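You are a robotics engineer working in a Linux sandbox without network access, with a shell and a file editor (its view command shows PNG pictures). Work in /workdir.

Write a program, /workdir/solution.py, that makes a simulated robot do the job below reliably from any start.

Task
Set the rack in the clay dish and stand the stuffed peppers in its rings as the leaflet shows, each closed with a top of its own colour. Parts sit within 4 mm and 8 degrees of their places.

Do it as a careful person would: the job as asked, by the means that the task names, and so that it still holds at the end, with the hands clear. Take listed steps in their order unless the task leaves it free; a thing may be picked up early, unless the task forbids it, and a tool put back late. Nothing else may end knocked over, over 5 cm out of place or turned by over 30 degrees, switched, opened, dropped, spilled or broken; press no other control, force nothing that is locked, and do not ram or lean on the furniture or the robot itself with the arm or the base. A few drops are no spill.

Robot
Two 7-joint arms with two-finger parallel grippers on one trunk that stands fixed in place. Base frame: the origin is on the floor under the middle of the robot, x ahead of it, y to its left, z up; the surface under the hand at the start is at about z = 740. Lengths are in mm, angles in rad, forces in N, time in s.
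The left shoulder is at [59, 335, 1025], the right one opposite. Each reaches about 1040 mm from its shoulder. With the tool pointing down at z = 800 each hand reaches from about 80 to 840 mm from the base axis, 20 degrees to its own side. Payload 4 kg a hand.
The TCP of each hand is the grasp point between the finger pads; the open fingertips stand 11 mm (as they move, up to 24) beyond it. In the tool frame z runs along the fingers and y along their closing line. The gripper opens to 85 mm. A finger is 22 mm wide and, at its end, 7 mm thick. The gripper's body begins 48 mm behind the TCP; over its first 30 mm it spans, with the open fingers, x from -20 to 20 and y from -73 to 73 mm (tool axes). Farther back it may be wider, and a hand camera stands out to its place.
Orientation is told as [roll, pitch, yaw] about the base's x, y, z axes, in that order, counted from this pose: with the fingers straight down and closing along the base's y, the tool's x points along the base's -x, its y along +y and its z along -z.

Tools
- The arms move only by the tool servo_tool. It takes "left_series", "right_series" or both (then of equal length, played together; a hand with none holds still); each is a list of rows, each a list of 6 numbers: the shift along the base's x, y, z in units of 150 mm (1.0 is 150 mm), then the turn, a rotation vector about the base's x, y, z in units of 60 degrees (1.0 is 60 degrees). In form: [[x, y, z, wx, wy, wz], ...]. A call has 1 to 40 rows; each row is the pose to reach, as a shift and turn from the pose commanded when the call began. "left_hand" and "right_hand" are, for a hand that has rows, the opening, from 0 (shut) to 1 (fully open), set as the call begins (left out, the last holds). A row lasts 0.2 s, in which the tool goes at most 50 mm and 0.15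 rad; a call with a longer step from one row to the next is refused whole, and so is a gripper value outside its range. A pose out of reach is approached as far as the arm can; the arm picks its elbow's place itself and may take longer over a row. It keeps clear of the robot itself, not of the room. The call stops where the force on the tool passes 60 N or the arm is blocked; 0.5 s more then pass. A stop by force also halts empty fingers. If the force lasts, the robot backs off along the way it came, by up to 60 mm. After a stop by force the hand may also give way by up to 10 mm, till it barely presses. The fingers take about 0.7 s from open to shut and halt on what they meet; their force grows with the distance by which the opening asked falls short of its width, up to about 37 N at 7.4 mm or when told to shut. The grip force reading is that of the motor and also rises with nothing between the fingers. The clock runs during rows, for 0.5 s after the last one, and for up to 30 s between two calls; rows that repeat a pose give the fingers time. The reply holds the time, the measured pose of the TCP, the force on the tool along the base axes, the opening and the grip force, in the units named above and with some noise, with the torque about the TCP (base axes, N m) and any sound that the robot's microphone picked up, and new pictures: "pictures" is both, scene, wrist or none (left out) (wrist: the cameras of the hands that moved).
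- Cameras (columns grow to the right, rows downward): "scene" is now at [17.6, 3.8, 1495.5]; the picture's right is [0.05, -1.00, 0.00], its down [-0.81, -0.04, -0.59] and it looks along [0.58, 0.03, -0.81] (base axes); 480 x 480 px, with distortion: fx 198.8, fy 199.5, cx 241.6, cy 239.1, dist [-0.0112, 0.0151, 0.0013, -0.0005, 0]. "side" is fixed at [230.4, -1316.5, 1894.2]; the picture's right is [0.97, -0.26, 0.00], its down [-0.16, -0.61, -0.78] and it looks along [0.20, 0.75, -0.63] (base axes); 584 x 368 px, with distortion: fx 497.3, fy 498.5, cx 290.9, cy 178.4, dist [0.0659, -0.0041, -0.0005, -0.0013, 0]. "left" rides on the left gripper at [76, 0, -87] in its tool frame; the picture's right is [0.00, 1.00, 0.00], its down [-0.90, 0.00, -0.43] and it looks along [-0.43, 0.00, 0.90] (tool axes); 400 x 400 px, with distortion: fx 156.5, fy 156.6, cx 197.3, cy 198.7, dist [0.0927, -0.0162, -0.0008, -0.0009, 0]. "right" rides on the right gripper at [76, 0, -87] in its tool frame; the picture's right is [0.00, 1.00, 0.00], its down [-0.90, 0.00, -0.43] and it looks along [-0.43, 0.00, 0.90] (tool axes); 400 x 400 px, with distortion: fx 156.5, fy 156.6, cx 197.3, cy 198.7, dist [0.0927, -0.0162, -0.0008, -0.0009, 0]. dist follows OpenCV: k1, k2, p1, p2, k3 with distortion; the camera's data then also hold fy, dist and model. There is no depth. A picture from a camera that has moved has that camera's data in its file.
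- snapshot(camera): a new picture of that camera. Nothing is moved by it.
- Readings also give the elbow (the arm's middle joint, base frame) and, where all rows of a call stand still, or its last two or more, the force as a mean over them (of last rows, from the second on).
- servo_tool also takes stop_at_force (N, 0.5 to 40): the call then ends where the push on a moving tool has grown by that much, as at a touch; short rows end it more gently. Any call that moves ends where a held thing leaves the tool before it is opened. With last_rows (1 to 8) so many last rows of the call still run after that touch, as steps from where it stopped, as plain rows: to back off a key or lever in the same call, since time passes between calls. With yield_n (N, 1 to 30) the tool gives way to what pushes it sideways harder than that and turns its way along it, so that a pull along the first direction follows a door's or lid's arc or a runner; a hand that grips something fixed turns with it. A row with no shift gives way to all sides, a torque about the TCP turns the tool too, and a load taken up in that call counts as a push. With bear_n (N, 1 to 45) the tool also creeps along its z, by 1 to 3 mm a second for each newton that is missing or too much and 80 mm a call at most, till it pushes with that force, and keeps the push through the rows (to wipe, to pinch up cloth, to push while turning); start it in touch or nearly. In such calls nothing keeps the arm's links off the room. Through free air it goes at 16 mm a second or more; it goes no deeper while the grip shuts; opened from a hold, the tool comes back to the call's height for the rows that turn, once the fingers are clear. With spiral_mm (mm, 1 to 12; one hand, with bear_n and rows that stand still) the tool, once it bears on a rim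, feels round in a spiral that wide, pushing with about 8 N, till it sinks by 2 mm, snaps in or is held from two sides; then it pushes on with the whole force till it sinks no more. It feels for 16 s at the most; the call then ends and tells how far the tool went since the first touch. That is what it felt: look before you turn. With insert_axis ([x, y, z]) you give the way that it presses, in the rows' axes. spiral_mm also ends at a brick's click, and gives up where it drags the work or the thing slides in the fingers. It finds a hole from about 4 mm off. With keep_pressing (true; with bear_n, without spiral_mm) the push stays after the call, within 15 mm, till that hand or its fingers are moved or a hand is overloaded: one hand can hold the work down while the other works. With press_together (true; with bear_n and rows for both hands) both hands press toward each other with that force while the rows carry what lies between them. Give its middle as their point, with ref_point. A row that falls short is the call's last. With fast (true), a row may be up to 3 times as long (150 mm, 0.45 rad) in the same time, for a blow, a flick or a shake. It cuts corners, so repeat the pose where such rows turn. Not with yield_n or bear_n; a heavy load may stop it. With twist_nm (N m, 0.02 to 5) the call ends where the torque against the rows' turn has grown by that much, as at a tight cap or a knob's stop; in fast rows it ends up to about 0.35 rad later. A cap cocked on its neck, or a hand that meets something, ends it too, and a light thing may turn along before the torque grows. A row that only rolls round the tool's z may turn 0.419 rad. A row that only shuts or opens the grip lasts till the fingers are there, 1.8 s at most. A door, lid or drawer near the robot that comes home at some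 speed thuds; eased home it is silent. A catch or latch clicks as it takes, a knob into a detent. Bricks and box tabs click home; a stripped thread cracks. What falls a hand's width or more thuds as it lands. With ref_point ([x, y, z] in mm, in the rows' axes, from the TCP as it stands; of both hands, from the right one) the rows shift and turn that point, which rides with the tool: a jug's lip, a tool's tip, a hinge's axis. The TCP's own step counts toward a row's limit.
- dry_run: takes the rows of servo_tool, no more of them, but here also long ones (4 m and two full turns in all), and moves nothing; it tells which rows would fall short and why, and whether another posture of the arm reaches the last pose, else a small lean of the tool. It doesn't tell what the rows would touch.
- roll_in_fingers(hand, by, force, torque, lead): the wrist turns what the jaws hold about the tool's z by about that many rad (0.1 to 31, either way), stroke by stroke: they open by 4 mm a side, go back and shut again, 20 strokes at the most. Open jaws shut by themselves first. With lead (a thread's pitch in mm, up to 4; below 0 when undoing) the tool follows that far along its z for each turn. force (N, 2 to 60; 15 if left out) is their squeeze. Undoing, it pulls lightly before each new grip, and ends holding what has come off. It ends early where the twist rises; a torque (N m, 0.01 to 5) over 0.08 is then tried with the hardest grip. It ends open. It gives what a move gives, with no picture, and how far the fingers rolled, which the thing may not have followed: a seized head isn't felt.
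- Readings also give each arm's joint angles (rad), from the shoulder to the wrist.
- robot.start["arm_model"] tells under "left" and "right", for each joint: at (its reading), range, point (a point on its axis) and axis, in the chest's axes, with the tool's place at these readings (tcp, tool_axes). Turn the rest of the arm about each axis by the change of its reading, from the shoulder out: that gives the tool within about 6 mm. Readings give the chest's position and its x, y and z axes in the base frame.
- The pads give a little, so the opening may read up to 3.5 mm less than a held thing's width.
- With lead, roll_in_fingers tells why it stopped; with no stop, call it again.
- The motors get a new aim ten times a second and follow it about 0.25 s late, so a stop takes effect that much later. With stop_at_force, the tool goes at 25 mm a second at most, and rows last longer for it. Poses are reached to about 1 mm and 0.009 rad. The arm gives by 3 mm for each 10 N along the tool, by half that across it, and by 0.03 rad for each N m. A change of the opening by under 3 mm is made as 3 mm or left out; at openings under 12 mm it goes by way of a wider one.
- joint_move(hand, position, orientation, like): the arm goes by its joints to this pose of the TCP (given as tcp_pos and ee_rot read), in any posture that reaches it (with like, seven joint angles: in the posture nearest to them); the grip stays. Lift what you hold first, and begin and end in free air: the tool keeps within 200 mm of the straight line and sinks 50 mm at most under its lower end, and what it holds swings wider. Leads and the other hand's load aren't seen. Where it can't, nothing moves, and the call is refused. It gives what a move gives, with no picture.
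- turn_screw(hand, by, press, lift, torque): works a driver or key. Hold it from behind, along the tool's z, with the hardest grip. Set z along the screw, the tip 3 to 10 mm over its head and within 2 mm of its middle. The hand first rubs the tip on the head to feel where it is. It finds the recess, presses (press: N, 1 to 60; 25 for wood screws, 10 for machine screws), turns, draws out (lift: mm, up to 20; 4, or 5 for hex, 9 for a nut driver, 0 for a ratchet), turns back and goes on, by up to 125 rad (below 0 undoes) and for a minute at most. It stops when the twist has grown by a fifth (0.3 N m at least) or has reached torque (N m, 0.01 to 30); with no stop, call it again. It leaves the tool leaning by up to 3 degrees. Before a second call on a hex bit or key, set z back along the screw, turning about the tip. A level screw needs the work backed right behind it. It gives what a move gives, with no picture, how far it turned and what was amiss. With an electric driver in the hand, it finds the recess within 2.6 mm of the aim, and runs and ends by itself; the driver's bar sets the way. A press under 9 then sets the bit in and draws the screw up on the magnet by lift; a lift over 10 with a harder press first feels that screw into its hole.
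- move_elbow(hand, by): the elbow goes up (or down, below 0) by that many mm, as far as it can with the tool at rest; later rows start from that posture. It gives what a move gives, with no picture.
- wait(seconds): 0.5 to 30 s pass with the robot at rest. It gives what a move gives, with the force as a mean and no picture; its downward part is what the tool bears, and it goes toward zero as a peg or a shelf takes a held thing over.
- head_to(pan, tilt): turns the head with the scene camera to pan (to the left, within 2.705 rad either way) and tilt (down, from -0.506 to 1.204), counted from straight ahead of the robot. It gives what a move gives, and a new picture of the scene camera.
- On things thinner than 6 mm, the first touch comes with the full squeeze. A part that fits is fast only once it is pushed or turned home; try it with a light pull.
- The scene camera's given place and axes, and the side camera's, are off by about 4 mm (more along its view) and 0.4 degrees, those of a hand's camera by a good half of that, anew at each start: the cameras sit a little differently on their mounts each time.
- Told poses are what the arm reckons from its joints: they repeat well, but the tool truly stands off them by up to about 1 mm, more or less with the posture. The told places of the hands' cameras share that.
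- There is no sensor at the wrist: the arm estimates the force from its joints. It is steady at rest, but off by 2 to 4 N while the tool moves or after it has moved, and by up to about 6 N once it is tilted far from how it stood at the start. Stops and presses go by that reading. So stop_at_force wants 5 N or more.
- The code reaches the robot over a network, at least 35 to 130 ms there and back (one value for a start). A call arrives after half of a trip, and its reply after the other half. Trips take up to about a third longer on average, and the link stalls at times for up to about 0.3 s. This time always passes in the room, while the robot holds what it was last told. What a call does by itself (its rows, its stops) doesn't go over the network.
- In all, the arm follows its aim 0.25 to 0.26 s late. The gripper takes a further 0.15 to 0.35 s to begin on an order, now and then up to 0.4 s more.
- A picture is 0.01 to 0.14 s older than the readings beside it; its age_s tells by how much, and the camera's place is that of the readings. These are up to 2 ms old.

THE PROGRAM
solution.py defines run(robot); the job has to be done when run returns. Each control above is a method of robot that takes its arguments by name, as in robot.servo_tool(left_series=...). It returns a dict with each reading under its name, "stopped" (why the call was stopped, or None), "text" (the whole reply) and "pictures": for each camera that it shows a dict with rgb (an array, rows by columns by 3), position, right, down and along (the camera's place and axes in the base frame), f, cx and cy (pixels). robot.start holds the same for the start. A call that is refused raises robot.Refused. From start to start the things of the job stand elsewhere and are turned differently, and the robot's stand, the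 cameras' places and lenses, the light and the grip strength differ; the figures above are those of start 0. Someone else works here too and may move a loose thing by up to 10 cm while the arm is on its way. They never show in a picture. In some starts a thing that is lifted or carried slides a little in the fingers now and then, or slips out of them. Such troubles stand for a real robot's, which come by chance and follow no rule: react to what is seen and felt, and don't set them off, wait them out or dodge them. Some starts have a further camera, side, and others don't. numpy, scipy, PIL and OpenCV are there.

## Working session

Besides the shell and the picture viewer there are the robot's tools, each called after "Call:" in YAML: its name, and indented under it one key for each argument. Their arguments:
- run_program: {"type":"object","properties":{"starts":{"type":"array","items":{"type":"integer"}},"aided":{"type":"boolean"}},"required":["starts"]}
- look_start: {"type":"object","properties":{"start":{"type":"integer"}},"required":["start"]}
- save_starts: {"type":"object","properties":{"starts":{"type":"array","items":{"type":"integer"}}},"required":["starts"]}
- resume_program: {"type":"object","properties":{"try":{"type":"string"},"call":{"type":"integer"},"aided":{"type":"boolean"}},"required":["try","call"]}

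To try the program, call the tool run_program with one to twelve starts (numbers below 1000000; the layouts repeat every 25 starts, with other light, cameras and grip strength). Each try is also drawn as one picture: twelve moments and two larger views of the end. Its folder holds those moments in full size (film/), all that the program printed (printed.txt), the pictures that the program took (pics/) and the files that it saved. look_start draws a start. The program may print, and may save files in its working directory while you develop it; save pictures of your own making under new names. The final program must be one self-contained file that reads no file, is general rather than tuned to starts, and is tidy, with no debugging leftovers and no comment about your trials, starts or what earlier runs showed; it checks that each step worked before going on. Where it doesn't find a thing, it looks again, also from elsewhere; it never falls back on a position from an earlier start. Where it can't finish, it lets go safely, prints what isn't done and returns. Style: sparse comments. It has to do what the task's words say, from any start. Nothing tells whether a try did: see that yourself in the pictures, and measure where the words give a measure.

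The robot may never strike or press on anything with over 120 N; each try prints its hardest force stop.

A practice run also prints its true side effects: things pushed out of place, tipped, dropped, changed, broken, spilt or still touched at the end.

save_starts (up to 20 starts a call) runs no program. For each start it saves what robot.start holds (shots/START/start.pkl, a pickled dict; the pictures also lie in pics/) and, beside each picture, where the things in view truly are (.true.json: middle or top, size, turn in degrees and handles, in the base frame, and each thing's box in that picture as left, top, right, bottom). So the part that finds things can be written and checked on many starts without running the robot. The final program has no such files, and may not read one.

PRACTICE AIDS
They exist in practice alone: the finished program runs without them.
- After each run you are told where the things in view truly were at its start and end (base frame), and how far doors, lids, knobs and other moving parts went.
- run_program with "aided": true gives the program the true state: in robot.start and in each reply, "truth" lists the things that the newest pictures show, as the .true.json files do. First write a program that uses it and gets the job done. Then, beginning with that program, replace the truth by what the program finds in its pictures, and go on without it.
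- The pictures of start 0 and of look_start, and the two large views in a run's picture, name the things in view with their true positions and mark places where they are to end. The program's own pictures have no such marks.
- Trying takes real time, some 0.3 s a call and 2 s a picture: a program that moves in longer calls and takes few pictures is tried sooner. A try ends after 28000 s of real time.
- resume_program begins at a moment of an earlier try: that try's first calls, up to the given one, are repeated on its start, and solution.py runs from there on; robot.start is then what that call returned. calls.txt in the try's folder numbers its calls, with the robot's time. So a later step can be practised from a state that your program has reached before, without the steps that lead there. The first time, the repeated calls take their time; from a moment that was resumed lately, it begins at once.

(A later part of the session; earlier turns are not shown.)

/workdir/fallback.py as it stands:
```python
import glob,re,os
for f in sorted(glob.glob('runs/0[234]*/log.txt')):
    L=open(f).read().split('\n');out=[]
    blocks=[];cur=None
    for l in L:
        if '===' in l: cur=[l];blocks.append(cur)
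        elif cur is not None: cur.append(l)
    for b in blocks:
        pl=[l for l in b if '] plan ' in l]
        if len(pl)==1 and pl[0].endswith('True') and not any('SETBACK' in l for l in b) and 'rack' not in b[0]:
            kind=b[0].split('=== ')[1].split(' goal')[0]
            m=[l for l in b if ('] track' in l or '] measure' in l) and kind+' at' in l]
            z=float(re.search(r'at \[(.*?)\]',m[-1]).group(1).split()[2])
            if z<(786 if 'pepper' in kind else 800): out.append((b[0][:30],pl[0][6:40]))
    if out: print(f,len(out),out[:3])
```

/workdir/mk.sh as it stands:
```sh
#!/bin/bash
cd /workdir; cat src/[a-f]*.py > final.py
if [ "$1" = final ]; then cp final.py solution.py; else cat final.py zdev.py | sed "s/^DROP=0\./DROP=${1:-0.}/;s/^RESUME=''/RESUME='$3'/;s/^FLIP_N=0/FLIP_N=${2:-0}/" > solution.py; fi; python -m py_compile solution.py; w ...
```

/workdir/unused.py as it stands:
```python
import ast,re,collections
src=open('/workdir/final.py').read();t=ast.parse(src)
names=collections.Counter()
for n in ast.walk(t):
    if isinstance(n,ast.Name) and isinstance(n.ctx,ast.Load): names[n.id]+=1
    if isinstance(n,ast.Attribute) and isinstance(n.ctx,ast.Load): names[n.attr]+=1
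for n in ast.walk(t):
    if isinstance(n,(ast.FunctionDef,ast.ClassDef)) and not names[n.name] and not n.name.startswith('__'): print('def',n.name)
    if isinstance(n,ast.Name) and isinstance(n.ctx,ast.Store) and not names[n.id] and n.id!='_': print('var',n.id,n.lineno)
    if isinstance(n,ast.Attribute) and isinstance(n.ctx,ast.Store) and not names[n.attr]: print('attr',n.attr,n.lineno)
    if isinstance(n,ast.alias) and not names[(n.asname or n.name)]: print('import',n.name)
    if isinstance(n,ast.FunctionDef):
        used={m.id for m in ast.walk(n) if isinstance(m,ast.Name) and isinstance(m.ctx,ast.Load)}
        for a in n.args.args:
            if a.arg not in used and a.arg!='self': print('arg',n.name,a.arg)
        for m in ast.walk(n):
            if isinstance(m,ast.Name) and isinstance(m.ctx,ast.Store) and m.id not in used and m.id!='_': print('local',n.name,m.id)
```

Call:
run_program:
  starts: [317,277,228,328,333,341]
  aided: true

```text
start 317: the program ran to its end; ended at 820 s after 561 calls; force stops 0; side effects: none; picture: runs/042_start317/film.png
truly, at the start (base frame, mm): clay dish middle [700.0, 75.0, 772.0], turned -90.0 degrees; pepper rack middle [783.0, 363.0, 790.0], turned -90.0 degrees; stuffed yellow pepper middle [693.0, -210.0, 782.0], turned -90.0 degrees; yellow pepper top middle [552.0, 402.0, 760.0], turned -94.0 degrees; stuffed red pepper middle [698.0, -96.0, 782.0], turned 86.0 degrees; red pepper top middle [624.0, -360.0, 761.0], turned 175.0 degrees; stuffed red pepper middle [775.0, -295.0, 782.0], turned -16.0 degrees; red pepper top middle [586.0, 302.0, 769.0], turned 54.0 degrees; stuffed green pepper middle [775.0, -125.0, 782.0], turned 21.0 degrees; green pepper top middle [520.0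, -185.0, 757.0], turned 169.0 degrees; stuffed green pepper middle [693.0, -295.0, 782.0], turned 58.0 degrees; green pepper top middle [539.0, -255.0, 757.0], turned -54.0 degrees; stuffed green pepper middle [766.0, -214.0, 782.0], turned -135.0 degrees; green pepper top middle [627.0, 435.0, 769.0], turned 175.0 degrees; stuffed green pepper middle [877.0, -317.0, 782.0], turned -94.0 degrees; green pepper top middle [857.0, -125.0, 769.0], turned -132.0 degrees
truly, at the end (base frame, mm): clay dish middle [700.0, 75.0, 772.0], turned -90.0 degrees; pepper rack middle [701.0, 75.0, 797.0], turned -90.0 degrees; stuffed yellow pepper middle [702.0, 74.0, 789.0], turned -37.0 degrees; yellow pepper top middle [700.0, 75.0, 830.0], turned 122.0 degrees; stuffed red pepper middle [702.0, 144.0, 789.0], turned 83.0 degrees; red pepper top middle [700.0, 6.0, 830.0], turned -87.0 degrees; stuffed red pepper middle [701.0, 6.0, 789.0], turned 65.0 degrees; red pepper top middle [701.0, 143.0, 830.0], turned 88.0 degrees; stuffed green pepper middle [641.0, 108.0, 789.0], turned -38.0 degrees; green pepper top middle [642.0, 40.0, 830.0], turned -102.0 degrees; stuffed green pepper middle [760.0, 42.0, 789.0], turned 125.0 degrees; green pepper top middle [760.0, 42.0, 830.0], turned -116.0 degrees; stuffed green pepper middle [642.0, 41.0, 789.0], turned -59.0 degrees; green pepper top middle [760.0, 108.0, 830.0], turned -156.0 degrees; stuffed green pepper middle [760.0, 109.0, 789.0], turned -67.0 degrees; green pepper top middle [640.0, 108.0, 830.0], turned -135.0 degrees
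Looking again: the wire rack is not in the fingers.
Looking again: the green pepper is not in the fingers.

start 277: the program ran to its end; ended at 852 s after 557 calls; force stops 0; side effects: none; picture: runs/042_start277/film.png
truly, at the start (base frame, mm): clay dish middle [650.0, 75.0, 772.0], turned -90.0 degrees; pepper rack middle [733.0, 363.0, 790.0], turned -90.0 degrees; stuffed yellow pepper middle [643.0, -210.0, 782.0], turned -90.0 degrees; yellow pepper top middle [557.0, 266.0, 769.0], turned 81.0 degrees; stuffed red pepper middle [654.0, -96.0, 782.0], turned -94.0 degrees; red pepper top middle [597.0, -380.0, 757.0], turned 96.0 degrees; stuffed red pepper middle [769.0, -332.0, 782.0], turned -1.0 degrees; red pepper top middle [502.0, 348.0, 762.0], turned 68.0 degrees; stuffed green pepper middle [725.0, -125.0, 782.0], turned 21.0 degrees; green pepper top middle [502.0, -278.0, 760.0], turned -46.0 degrees; stuffed green pepper middle [685.0, -329.0, 782.0], turned -170.0 degrees; green pepper top middle [475.0, -188.0, 757.0], turned -21.0 degrees; stuffed green pepper middle [705.0, -239.0, 782.0], turned 1.0 degrees; green pepper top middle [505.0, 471.0, 763.0], turned 87.0 degrees; stuffed green pepper middle [831.0, -217.0, 782.0], turned -16.0 degrees; green pepper top middle [792.0, -80.0, 769.0], turned -7.0 degrees
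truly, at the end (base frame, mm): clay dish middle [650.0, 75.0, 772.0], turned -90.0 degrees; pepper rack middle [651.0, 74.0, 797.0], turned -91.0 degrees; stuffed yellow pepper middle [651.0, 73.0, 789.0], turned -118.0 degrees; yellow pepper top middle [651.0, 75.0, 830.0], turned 61.0 degrees; stuffed red pepper middle [652.0, 143.0, 789.0], turned 56.0 degrees; red pepper top middle [651.0, 4.0, 830.0], turned 62.0 degrees; stuffed red pepper middle [651.0, 6.0, 789.0], turned 81.0 degrees; red pepper top middle [651.0, 142.0, 830.0], turned -37.0 degrees; stuffed green pepper middle [591.0, 108.0, 789.0], turned 15.0 degrees; green pepper top middle [710.0, 39.0, 830.0], turned -101.0 degrees; stuffed green pepper middle [710.0, 108.0, 789.0], turned 176.0 degrees; green pepper top middle [591.0, 40.0, 830.0], turned 73.0 degrees; stuffed green pepper middle [592.0, 39.0, 789.0], turned -34.0 degrees; green pepper top middle [711.0, 108.0, 830.0], turned -46.0 degrees; stuffed green pepper middle [709.0, 40.0, 789.0], turned 3.0 degrees; green pepper top middle [590.0, 108.0, 830.0], turned 17.0 degrees
Looking again: the yellow top has moved.

start 228: the program ran to its end; ended at 775 s after 491 calls; force stops 0; side effects: none; picture: runs/042_start228/film.png
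truly, at the start (base frame, mm): clay dish middle [650.0, 75.0, 772.0], turned -90.0 degrees; pepper rack middle [733.0, 363.0, 790.0], turned -90.0 degrees; stuffed yellow pepper middle [645.0, -109.0, 782.0], turned 75.0 degrees; yellow pepper top middle [506.0, 452.0, 763.0], turned -26.0 degrees; stuffed red pepper middle [838.0, -305.0, 782.0], turned -97.0 degrees; red pepper top middle [539.0, -311.0, 769.0], turned 169.0 degrees; stuffed red pepper middle [725.0, -295.0, 782.0], turned -16.0 degrees; red pepper top middle [487.0, 257.0, 757.0], turned -33.0 degrees; stuffed green pepper middle [725.0, -125.0, 782.0], turned 21.0 degrees; green pepper top middle [630.0, -390.0, 757.0], turned 12.0 degrees; stuffed green pepper middle [643.0, -295.0, 782.0], turned 58.0 degrees; green pepper top middle [475.0, 56.0, 757.0], turned 90.0 degrees; stuffed green pepper middle [725.0, -210.0, 782.0], turned 95.0 degrees; green pepper top middle [535.0, 356.0, 769.0], turned 142.0 degrees; stuffed green pepper middle [809.0, -168.0, 782.0], turned -144.0 degrees; green pepper top middle [816.0, -93.0, 769.0], turned 107.0 degrees
truly, at the end (base frame, mm): clay dish middle [650.0, 75.0, 772.0], turned -90.0 degrees; pepper rack middle [651.0, 75.0, 797.0], turned -91.0 degrees; stuffed yellow pepper middle [651.0, 75.0, 789.0], turned 92.0 degrees; yellow pepper top middle [651.0, 75.0, 830.0], turned -159.0 degrees; stuffed red pepper middle [649.0, 7.0, 789.0], turned -3.0 degrees; red pepper top middle [651.0, 5.0, 830.0], turned -90.0 degrees; stuffed red pepper middle [650.0, 143.0, 789.0], turned 11.0 degrees; red pepper top middle [651.0, 143.0, 830.0], turned -42.0 degrees; stuffed green pepper middle [593.0, 109.0, 789.0], turned 11.0 degrees; green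 pepper top middle [711.0, 108.0, 830.0], turned -27.0 degrees; stuffed green pepper middle [711.0, 109.0, 789.0], turned 38.0 degrees; green pepper top middle [592.0, 110.0, 830.0], turned 71.0 degrees; stuffed green pepper middle [593.0, 41.0, 789.0], turned 48.0 degrees; green pepper top middle [709.0, 42.0, 830.0], turned -175.0 degrees; stuffed green pepper middle [710.0, 41.0, 789.0], turned -132.0 degrees; green pepper top middle [593.0, 40.0, 830.0], turned 90.0 degrees

start 328: the program ran to its end; ended at 763 s after 505 calls; force stops 0; side effects: none; picture: runs/042_start328/film.png
truly, at the start (base frame, mm): clay dish middle [650.0, 75.0, 772.0], turned -90.0 degrees; pepper rack middle [733.0, 363.0, 790.0], turned -90.0 degrees; stuffed yellow pepper middle [645.0, -109.0, 782.0], turned 75.0 degrees; yellow pepper top middle [506.0, 452.0, 763.0], turned -26.0 degrees; stuffed red pepper middle [838.0, -305.0, 782.0], turned -97.0 degrees; red pepper top middle [539.0, -311.0, 769.0], turned 169.0 degrees; stuffed red pepper middle [725.0, -295.0, 782.0], turned -16.0 degrees; red pepper top middle [487.0, 257.0, 757.0], turned -33.0 degrees; stuffed green pepper middle [725.0, -125.0, 782.0], turned 21.0 degrees; green pepper top middle [630.0, -390.0, 757.0], turned 12.0 degrees; stuffed green pepper middle [643.0, -295.0, 782.0], turned 58.0 degrees; green pepper top middle [475.0, 56.0, 757.0], turned 90.0 degrees; stuffed green pepper middle [725.0, -210.0, 782.0], turned 95.0 degrees; green pepper top middle [535.0, 356.0, 769.0], turned 142.0 degrees; stuffed green pepper middle [809.0, -168.0, 782.0], turned -144.0 degrees; green pepper top middle [816.0, -93.0, 769.0], turned 107.0 degrees
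truly, at the end (base frame, mm): clay dish middle [650.0, 75.0, 772.0], turned -90.0 degrees; pepper rack middle [650.0, 75.0, 797.0], turned -90.0 degrees; stuffed yellow pepper middle [650.0, 74.0, 789.0], turned 137.0 degrees; yellow pepper top middle [650.0, 75.0, 830.0], turned -165.0 degrees; stuffed red pepper middle [650.0, 7.0, 789.0], turned -4.0 degrees; red pepper top middle [651.0, 8.0, 830.0], turned 120.0 degrees; stuffed red pepper middle [649.0, 143.0, 789.0], turned 8.0 degrees; red pepper top middle [650.0, 143.0, 830.0], turned -30.0 degrees; stuffed green pepper middle [591.0, 110.0, 789.0], turned 20.0 degrees; green pepper top middle [710.0, 111.0, 830.0], turned -18.0 degrees; stuffed green pepper middle [709.0, 110.0, 789.0], turned 135.0 degrees; green pepper top middle [590.0, 111.0, 830.0], turned 77.0 degrees; stuffed green pepper middle [591.0, 43.0, 789.0], turned 171.0 degrees; green pepper top middle [708.0, 43.0, 830.0], turned 29.0 degrees; stuffed green pepper middle [708.0, 42.0, 789.0], turned -140.0 degrees; green pepper top middle [590.0, 42.0, 830.0], turned 145.0 degrees

start 333: the program ran to its end; ended at 804 s after 515 calls; force stops 0; side effects: none; picture: runs/042_start333/film.png
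truly, at the start (base frame, mm): clay dish middle [653.0, 139.0, 772.0], turned 1.0 degrees; pepper rack middle [733.0, 463.0, 790.0], turned -90.0 degrees; stuffed yellow pepper middle [643.0, -110.0, 782.0], turned -90.0 degrees; yellow pepper top middle [577.0, 337.0, 769.0], turned 69.0 degrees; stuffed red pepper middle [643.0, -25.0, 782.0], turned -53.0 degrees; red pepper top middle [501.0, -198.0, 760.0], turned 148.0 degrees; stuffed red pepper middle [715.0, -237.0, 782.0], turned 89.0 degrees; red pepper top middle [498.0, 382.0, 757.0], turned -97.0 degrees; stuffed green pepper middle [832.0, -129.0, 782.0], turned 162.0 degrees; green pepper top middle [465.0, 110.0, 757.0], turned 78.0 degrees; stuffed green pepper middle [643.0, -195.0, 782.0], turned 58.0 degrees; green pepper top middle [501.0, -76.0, 762.0], turned 118.0 degrees; stuffed green pepper middle [731.0, -146.0, 782.0], turned -80.0 degrees; green pepper top middle [507.0, 520.0, 763.0], turned 5.0 degrees; stuffed green pepper middle [809.0, -19.0, 782.0], turned -3.0 degrees; green pepper top middle [816.0, -238.0, 769.0], turned 67.0 degrees
truly, at the end (base frame, mm): clay dish middle [653.0, 139.0, 772.0], turned 1.0 degrees; pepper rack middle [653.0, 139.0, 797.0], turned -179.0 degrees; stuffed yellow pepper middle [653.0, 138.0, 789.0], turned -120.0 degrees; yellow pepper top middle [653.0, 139.0, 830.0], turned 107.0 degrees; stuffed red pepper middle [585.0, 137.0, 789.0], turned -38.0 degrees; red pepper top middle [721.0, 139.0, 830.0], turned 137.0 degrees; stuffed red pepper middle [722.0, 140.0, 789.0], turned 44.0 degrees; red pepper top middle [585.0, 136.0, 830.0], turned -116.0 degrees; stuffed green pepper middle [685.0, 199.0, 789.0], turned 142.0 degrees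; green pepper top middle [620.0, 77.0, 830.0], turned 74.0 degrees; stuffed green pepper middle [618.0, 196.0, 789.0], turned 59.0 degrees; green pepper top middle [688.0, 81.0, 830.0], turned -95.0 degrees; stuffed green pepper middle [690.0, 80.0, 789.0], turned -42.0 degrees; green pepper top middle [685.0, 197.0, 830.0], turned -114.0 degrees; stuffed green pepper middle [620.0, 78.0, 789.0], turned 48.0 degrees; green pepper top middle [619.0, 195.0, 830.0], turned 69.0 degrees

start 341: the program ran to its end; ended at 1100 s after 711 calls; force stops 0; side effects: none; picture: runs/042_start341/film.png
truly, at the start (base frame, mm): clay dish middle [650.0, 75.0, 772.0], turned -90.0 degrees; pepper rack middle [733.0, 363.0, 790.0], turned -90.0 degrees; stuffed yellow pepper middle [643.0, -210.0, 782.0], turned -90.0 degrees; yellow pepper top middle [491.0, 355.0, 757.0], turned -123.0 degrees; stuffed red pepper middle [643.0, -125.0, 782.0], turned -53.0 degrees; red pepper top middle [470.0, -68.0, 757.0], turned 170.0 degrees; stuffed red pepper middle [725.0, -295.0, 782.0], turned -16.0 degrees; red pepper top middle [568.0, 308.0, 769.0], turned 13.0 degrees; stuffed green pepper middle [725.0, -125.0, 782.0], turned 21.0 degrees; green pepper top middle [498.0, 98.0, 760.0], turned -145.0 degrees; stuffed green pepper middle [643.0, -295.0, 782.0], turned 58.0 degrees; green pepper top middle [502.0, -316.0, 762.0], turned -10.0 degrees; stuffed green pepper middle [725.0, -210.0, 782.0], turned 95.0 degrees; green pepper top middle [496.0, 429.0, 757.0], turned -123.0 degrees; stuffed green pepper middle [843.0, -301.0, 782.0], turned 99.0 degrees; green pepper top middle [806.0, -181.0, 769.0], turned -144.0 degrees
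truly, at the end (base frame, mm): clay dish middle [650.0, 75.0, 772.0], turned -90.0 degrees; pepper rack middle [651.0, 75.0, 797.0], turned -90.0 degrees; stuffed yellow pepper middle [650.0, 76.0, 789.0], turned -118.0 degrees; yellow pepper top middle [650.0, 74.0, 830.0], turned 115.0 degrees; stuffed red pepper middle [650.0, 143.0, 789.0], turned -83.0 degrees; red pepper top middle [649.0, 7.0, 830.0], turned -164.0 degrees; stuffed red pepper middle [651.0, 7.0, 789.0], turned 56.0 degrees; red pepper top middle [651.0, 143.0, 830.0], turned -55.0 degrees; stuffed green pepper middle [710.0, 108.0, 789.0], turned 86.0 degrees; green pepper top middle [593.0, 109.0, 830.0], turned -141.0 degrees; stuffed green pepper middle [592.0, 41.0, 789.0], turned -160.0 degrees; green pepper top middle [710.0, 41.0, 830.0], turned -116.0 degrees; stuffed green pepper middle [593.0, 111.0, 789.0], turned 87.0 degrees; green pepper top middle [710.0, 109.0, 830.0], turned -66.0 degrees; stuffed green pepper middle [710.0, 41.0, 789.0], turned 112.0 degrees; green pepper top middle [592.0, 42.0, 830.0], turned -132.0 degrees
Looking again: the wire rack has moved.
Looking again: the green pepper is not in the fingers.
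Looking again: the green pepper is not in the fingers.
Looking again: the green pepper is not in the fingers.
```

```bash
cd /workdir; python ev.py 042; python fallback.py | grep 042; grep -n "SETBACK\|===" runs/042_start341/log.txt | cut -c1-90 | head -40
```

```text
042_start328 rack [0.  0.  6.5] max p-dish 2.2 p-rack 2.2 t-p 1.4 t-dish 2.5 tilt 0.0 z 830.0-830.0 end real 705.43 []
042_start228 rack [1.  0.  6.5] max p-dish 2.2 p-rack 2.2 t-p 2.8 t-dish 2.4 tilt 0.0 z 830.0-830.0 end real 724.10 []
042_start333 rack [0.  0.  6.5] max p-dish 1.8 p-rack 1.8 t-p 2.2 t-dish 2.9 tilt 0.0 z 830.0-830.0 end real 722.43 []
042_start277 rack [ 1.  -1.   6.5] max p-dish 2.2 p-rack 2.0 t-p 2.0 t-dish 2.8 tilt 0.0 z 830.0-830.0 end real 761.72 ['272']
042_start317 rack [1.  0.  6.5] max p-dish 2.2 p-rack 1.4 t-p 2.2 t-dish 1.5 tilt 0.0 z 830.0-830.0 end real 771.19 ['32', '172']
042_start341 rack [1.  0.  6.5] max p-dish 2.9 p-rack 2.2 t-p 2.0 t-dish 2.2 tilt 0.0 z 830.0-830.0 end real 997.18 ['28', '167', '233', '275']
mean [ 0.64 -0.19 -0.02 -0.02 -0.17 -0.17  0.48 -0.36] sd [0.91 0.92 0.83 0.96 0.9  1.07 0.87 1.2 ]
18:[15] === wire rack goal t 29.10
26:[28] !!! SETBACK the wire rack has moved
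31:[42] === wire rack goal t 93.90
51:[75] === yellow pepper goal t 141.20
67:[100] === red pepper goal t 174.50
83:[125] === red pepper goal t 209.20
99:[152] === green pepper goal t 252.00
110:[167] !!! SETBACK the green pepper is not in the fingers
116:[189] === green pepper goal t 306.50
132:[215] === green pepper goal t 352.20
144:[233] !!! SETBACK the green pepper is not in the fingers
151:[255] === green pepper goal t 406.50
163:[275] !!! SETBACK the green pepper is not in the fingers
170:[297] === green pepper goal t 477.80
186:[322] === green pepper goal t 522.20
202:[348] === green pepper goal t 561.10
216:[381] === green pepper goal t 612.90
231:[415] === green pepper goal t 670.80
247:[441] === yellow top goal t 705.70
263:[476] === red top goal t 760.10
279:[513] === red top goal t 813.80
299:[558] === green top goal t 877.70
314:[592] === green top goal t 922.70
330:[627] === green top goal t 971.50
345:[662] === green top goal t 1026.50
```

```bash
cd /workdir; ./mk.sh final; python unused.py; awk 'length>120' solution.py | wc -l; grep -n "open(\|pickle\|truth\|print(" solution.py; cat src/a_head.py src/b_shapes.py src/c1_view.py
```

```text
1613 solution.py
0
1597:                print(f'Looking again: {setback}.')
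1609:            print(f'Not done: {name}.')
"""Sets the wire rack in the clay dish, stands the stuffed peppers in its rings and closes them with their tops.

Lengths are in mm, angles in rad. A pose is a 4 x 4 matrix in the base frame.
"""
import itertools
from collections import Counter, namedtuple
from contextlib import suppress
from functools import partial

import cv2
import numpy as np
from scipy.ndimage import map_coordinates
from scipy.optimize import least_squares
from scipy.spatial.transform import Rotation

UP = np.array([0., 0., 1.])
FLIP = np.diag([1., -1., -1., 1.])
TABLE, BOARD = 740., 752.

# The leaflet leans back from about this line on the table.
LEAFLET_X = 860.

# The leaflet's pattern: colour and bearing of the ring from the rack's handles (None: the middle ring).
PATTERN = [('yellow', None), ('red', 0), ('red', 180), ('green', 60), ('green', 120), ('green', 240), ('green', 300)]


# ---------------------------------------------------------------- geometry

def first(pair):
    return pair[0]


def pose(at=(0, 0, 0), turn=(0, 0, 0)):
    T = np.eye(4)
    T[:3, :3] = cv2.Rodrigues(np.array(turn, float))[0]
    T[:3, 3] = at
    return T


def yawed(angle):
    return pose(turn=(0, 0, angle))


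def pitched(angle):
    return pose(turn=(0, angle, 0))


def raised(T, height):
    return pose((0, 0, height)) @ T


def apply(T, points):
    return np.asarray(points, float) @ T[:3, :3].T + T[:3, 3]


def inv(T):
    return np.linalg.inv(T)


def norm(v):
    return np.linalg.norm(v, axis=-1)


def unit(v):
    return v / (norm(v)[..., None] + 1e-12)


def wrap(angle):
    return (angle + np.pi) % (2 * np.pi) - np.pi


def heading(v):
    return np.arctan2(v[1], v[0])


def tilt(T):
    return np.arccos(np.clip(T[2, 2], -1, 1))


def circle(radius, z, count, at=(0, 0)):
    a = np.arange(count) * 2 * np.pi / count
    return np.stack([at[0] + radius * np.cos(a), at[1] + radius * np.sin(a), np.full(count, float(z))], 1)


def line(a, b, step):
    a, b = np.array(a, float), np.array(b, float)
    return np.linspace(a, b, int(norm(b - a) / step) + 2)


def rounded_box(half_x, half_y, radius, z, step):
    """Points round a rectangle with rounded corners, anticlockwise."""
    arcs = []
    for k, (sx, sy) in enumerate([(1, 1), (-1, 1), (-1, -1), (1, -1)]):
        a = (k + np.linspace(0, 1, 6)) * np.pi / 2
        arcs.append(np.stack([sx * (half_x - radius) + radius * np.cos(a),
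                              sy * (half_y - radius) + radius * np.sin(a), np.full(6, float(z))], 1))
    sides = [line(arcs[k][-1], arcs[(k + 1) % 4][0], step)[1:-1] for k in range(4)]
    return np.vstack([part for pair in zip(arcs, sides) for part in pair])


# ---------------------------------------------------------------- shapes (origin: the middle of the foot)

def lathe(profile, count=36):
    return np.vstack([circle(radius, z, count) for radius, z in profile])


# Profiles as radius and height.
PEPPER = [(14.5, 0), (17.4, 4), (18.7, 12), (20.1, 21), (22.4, 35), (23.6, 45), (23.5, 51), (22.6, 56.5), (20.6, 60)]
DISC = [(19.3, 6), (20, 7.3), (18.5, 10.5), (15.5, 13), (9, 15)]
PLUG = [(14.5, 0), (15.5, 5)]
CALYX = [(8.3, 15), (7.6, 16.5), (4.5, 20)]
STEM = [(4.3, 19), (4.7, 34.5), (4.3, 35.5)]
TOP_SEAT = 54.
DISH_FLOOR = 7.
RING_HEIGHT, RING_PITCH, RING_RADIUS = 24., 68.4, 25.


def ring_place(bearing):
    if bearing is None:
        return np.zeros(3)
    return RING_PITCH * np.array([np.cos(np.radians(bearing)), np.sin(np.radians(bearing)), 0])


LOOPS = [circle(RING_RADIUS, RING_HEIGHT, 30, ring_place(bearing)) for _, bearing in PATTERN]
LOOPS.append(rounded_box(107, 94.9, 20, RING_HEIGHT, 6))
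WIRES = np.vstack(LOOPS)
WIRE_WAYS = np.vstack([unit(np.roll(loop, -1, 0) - np.roll(loop, 1, 0)) for loop in LOOPS])


def rack_hull():
    parts = [WIRES]
    for sx, sy in itertools.product((-1, 1), repeat=2):
        parts.append(line((75 * sx, 96 * sy, 0), (75 * sx, 96 * sy, RING_HEIGHT), 7))
        parts.append(line((109 * sx, 30 * sy, RING_HEIGHT), (109 * sx, 30 * sy, 69), 5))
    for sx, (dx, dz, _) in itertools.product((-1, 1), circle(7.5, 0, 8)):
        parts.append(line((109 * sx + dx, -27, 69 + dz), (109 * sx + dx, 27, 69 + dz), 6))
    return np.vstack(parts)


def dish_rings(profile, step):
    """Rings round the dish's wall, each given by its inset and height."""
    return [rounded_box(118 - inset, 106 - inset, 20, z, step) for inset, z in profile]


def dish_hull():
    parts = dish_rings(itertools.product((0, 6), (0, 14, 28, 40)), 6)
    return np.vstack(parts + [line((x, -33, 40), (x, 33, 40), 6) for x in (-132, -125, 125, 132)])


HULLS = {'pepper': lathe(PEPPER + [(14, 58)], 24), 'top': lathe(PLUG + DISC + STEM, 16),
         'rack': rack_hull(), 'dish': dish_hull()}
MIDDLES = {'pepper': 32., 'top': 10., 'rack': RING_HEIGHT, 'dish': 30.}

# The tilt of a pepper on its side and of a top that rests on its rim and stem.
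LYING, OVERTURNED = 1.45, 2.1


class Thing:
    def __init__(self, kind, colour, T):
        self.kind, self.colour, self.T = kind, colour, T

    def __str__(self):
        return f'{self.colour} {self.kind}'

    @property
    def middle(self):
        return apply(self.T, (0, 0, MIDDLES[self.kind]))

    @property
    def hull(self):
        return apply(self.T, HULLS[self.kind])


def fingertip(opening):
    """How far the fingertips stand beyond the TCP."""
    return np.sqrt(57.15 ** 2 - (opening / 2 - 5.4) ** 2) - 32.4


def hand_boxes(opening):
    """The hand as boxes in the tool frame, mirrored in y: rows of low and high x, y and z."""
    t, h = fingertip(opening), opening / 2
    return np.array([[-10, 10, h, h + 6.5, t - 38, t], [-8, 8, h, h + 14, t - 38, t - 7],
                     [-15, 15, h, h + 26, t - 50, t - 37], [-18, 18, h / 2, min(h + 44, 77), t - 66, t - 46],
                     [-20, 20, 0, 60 + h * .4, -95, -48], [-57, 45, 0, 45, -320, -84],
                     [62, 101, 0, 23, -120, -84]]).reshape(-1, 3, 2)


def hand_corners(opening):
    corners = np.array([c for box in hand_boxes(opening) for c in itertools.product(*box)])
    return np.vstack([corners, corners * (1, -1, 1)])


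def hand_gap(T, opening, points):
    """The least distance from the hand at pose T to the points."""
    local = apply(inv(T), points)
    local[:, 1] = abs(local[:, 1])
    boxes = hand_boxes(opening)
    outside = np.maximum(boxes[None, :, :, 0] - local[:, None], local[:, None] - boxes[None, :, :, 1]).clip(0)
    return np.sqrt((outside ** 2).sum(2).min(initial=1e4))


# ---------------------------------------------------------------- cameras

# A hand camera's nominal pose in the tool frame; its columns are the picture's right, down and along.
MOUNT = pose((75.8, 0, -87)) @ pitched(np.radians(-25.5)) @ yawed(np.pi / 2)

# Edges of the fully open gripper against the background, in the tool frame; the background is on their right.
OUTLINE = np.array([
    [8.85, 47.99, 10.95, 8.85, 42.34, 10.95], [7.96, 42.62, 10.95, -4.95, 42.58, 10.96],
    [-10.37, 42.62, 9.48, -10.38, 42.58, -23.47], [7.84, 55.59, -21.05, 7.84, 55.42, .81],
    [13.27, 47.03, -28.55, 13.27, 33.83, -43.46], [10.43, 14.09, -48.31, 10.42, 7.82, -48.33],
    [10.43, 6.3, -48.75, 10.43, .33, -50.31], [8.37, 19.54, -51.31, 8.37, 16.76, -49.98],
    [8.62, 24.05, -56., 8.62, 22.68, -54.24], [7.68, 66.53, -33.4, 7.68, 60.77, -31.23],
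    [10.43, 16.42, -52.47, 10.43, 15.16, -49.9]]).reshape(-1, 2, 3)


def project(lens, T, points):
    """Pixels of the points in a camera at pose T; those out of its sight land far outside the picture."""
    local = (np.asarray(points, float) - T[:3, 3]) @ T[:3, :3]
    depth = np.maximum(local[..., 2], 1.)
    x, y = local[..., 0] / depth, local[..., 1] / depth
    k1, k2, p1, p2, k3 = lens.get('dist', np.zeros(5))
    r = np.minimum(x * x + y * y, 3.5)
    gain = 1 + r * (k1 + r * (k2 + r * k3))
    u = x * gain + 2 * p1 * np.clip(x * y, -2, 2) + p2 * (r + 2 * np.minimum(x * x, r))
    v = y * gain + 2 * p2 * np.clip(x * y, -2, 2) + p1 * (r + 2 * np.minimum(y * y, r))
    return np.stack([u * lens['f'] + lens['cx'], v * lens.get('fy', lens['f']) + lens['cy']], -1).clip(-5e3, 5e3)


def sample(image, pixels):
    flat = np.asarray(pixels, np.float32).reshape(-1, pixels.shape[-2], 2)
    values = cv2.remap(image, flat, None, cv2.INTER_LINEAR, borderMode=cv2.BORDER_CONSTANT)
    return values.reshape(pixels.shape[:-1] + image.shape[2:])


def right_of(tangent):
    return unit(np.stack([-tangent[..., 1], tangent[..., 0]], -1))


def peak(response, steps):
    """Place and height of each row's peak."""
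    best = response.argmax(1).clip(3, len(steps) - 4)
    near = response[np.arange(len(best))[:, None], best[:, None] + np.arange(-3, 4)]
    weight = (near - .7 * near[:, 3:4]).clip(0) + 1e-9
    return steps[best] + (steps[1] - steps[0]) * (weight @ np.arange(-3, 4)) / weight.sum(1), near[:, 3]


def calibrate(pictures):
    """How a hand camera truly sits relative to its told pose, from the outline of the open fingers."""
    edges = np.vstack([OUTLINE, OUTLINE[:, ::-1] * (1, -1, 1)])
    points = np.linspace(edges[:, 0], edges[:, 1], 6, axis=1).reshape(-1, 3)
    ahead = points + .01 * np.repeat(edges[:, 1] - edges[:, 0], 6, 0)
    greys = [cv2.GaussianBlur(p['rgb'].mean(2).astype(np.float32), (0, 0), .7) for p in pictures]

    def mount(x):
        return pose(MOUNT[:3, 3] + x[:3], x[3:6] / 1000) @ pose(-MOUNT[:3, 3]) @ MOUNT

    x = np.zeros(7)
    for window in (12, 6, 3, 3):
        pixels = project(pictures[0], mount(x), points)
        normals = right_of(project(pictures[0], mount(x), ahead) - pixels)
        steps = np.arange(-window, window + .01, .25)
        rays = pixels[:, None] + steps[:, None] * normals[:, None]
        found = []
        for grey in greys:
            dark = sample(grey, rays - 2.5 * normals[:, None]) < 2 * np.median(grey[-40:-10, 180:220]) + 25
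            rise = sample(grey, rays + .5 * normals[:, None]) - sample(grey, rays - .5 * normals[:, None])
            found.append(peak(rise * dark, steps))
        shift, strength = np.stack(found, 1)

        def misfit(x):
            off = ((project(pictures[0], mount(x), points) - pixels) * normals).sum(1) + x[6] - shift
            return np.r_[off[strength > 12] * 10 / window, x / (5, 5, 5, 8, 8, 8, 1)]

        x = least_squares(misfit, x, loss='cauchy').x
    return inv(MOUNT) @ mount(x)


COLOURS = ('red', 'green', 'yellow')


def ramp(value, low, high):
    return np.clip((value - low) / (high - low), 0, 1)


def colour_maps(rgb):
    """How surely each pixel shows a colour in any shade, and each of COLOURS as vividly as a pepper does."""
    r, g, b = np.moveaxis(rgb + 3, -1, 0)
    red = ramp((g + 1.5 * abs(g - b)) / r, .7, .52)
    green = ramp(g / r, .98, 1.1) * ramp(b / g, .85, .72) * ramp(g, 18, 30)
    yellow = ramp((g - b) / r, .33, .46) * ramp(g / r - .25 * ramp(r, 200, 245), .92, .8) * ramp(r, 40, 70)
    olive = ramp(g / r, .82, 1.) * ramp(b / g, .85, .7) * ramp(r, 230, 190)
    stalk = ramp(b / g, .36, .46) * ramp(b / g, .8, .66) * ramp(g / r, .92, 1.04)
    sunlit = ramp(r, 238, 250) * ramp(g, 225, 245) * ramp((g - b) / r, .02, .4)
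    hue = (g - b) / np.maximum(r - b, 1)
    clay = ramp(hue, .39, .32) * ramp(hue, .08, .15) * ramp(b / r, .85, .72)
    flesh = ramp(hue, .58, .7) * ramp(b / g, .88, .82) * ramp(b / g, .45, .55) * ramp(g / r, 1.08, 1.02)
    vivid = [red * ramp(b / r, .56, .42), green * ramp(b / g, .6, .47), yellow * ramp(hue, .48, .55)]
    yellow = np.maximum(yellow, sunlit)
    maps = dict(red=red, green=green, yellow=yellow, olive=olive, stalk=stalk, flesh=flesh, clay=clay)
    return maps, np.stack(vivid, -1)


def paint(canvas, pixels, value, corner=0):
    hull = cv2.convexHull(np.float32(pixels)) - corner
    cv2.fillConvexPoly(canvas, np.round(hull * 8).astype(np.int32), value, shift=3)


class View:
    """A hand camera's picture, without the pixels that the hand hides."""

    def __init__(self, picture, correction, opening):
        self.lens = picture
        self.T = np.eye(4)
        self.T[:3] = np.array([picture[key] for key in ('right', 'down', 'along', 'position')]).T
        self.T = self.T @ correction
        self.eye = self.T[:3, 3]
        self.rgb = cv2.GaussianBlur(picture['rgb'].astype(np.float32), (0, 0), .6)
        self.maps, self.vivid = colour_maps(self.rgb)
        self.steel = (self.rgb[..., 2] + 4) / (self.rgb[..., 0] + 8)
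        self.glare = self.rgb[..., :2].min(2) > 235
        self.clear = np.pad(np.ones(np.subtract(self.rgb.shape[:2], 4), np.float32), 2)
        for box, mirror in itertools.product(hand_boxes(opening + 1)[:5], (1, -1)):
            corners = np.array(list(itertools.product(*box))) * (1.1, mirror, 1)
            paint(self.clear, project(picture, MOUNT @ correction, corners), 0)

    def project(self, points):
        return project(self.lens, self.T, points)

    def pixel_size(self, point):
        return max((point - self.eye) @ self.T[:3, 2], 30) / self.lens['f']

    def shows(self, thing):
        """The part of the thing that lies in the picture and clear of the hand."""
        return sample(self.clear, self.project(thing.hull[::5])).mean()
```

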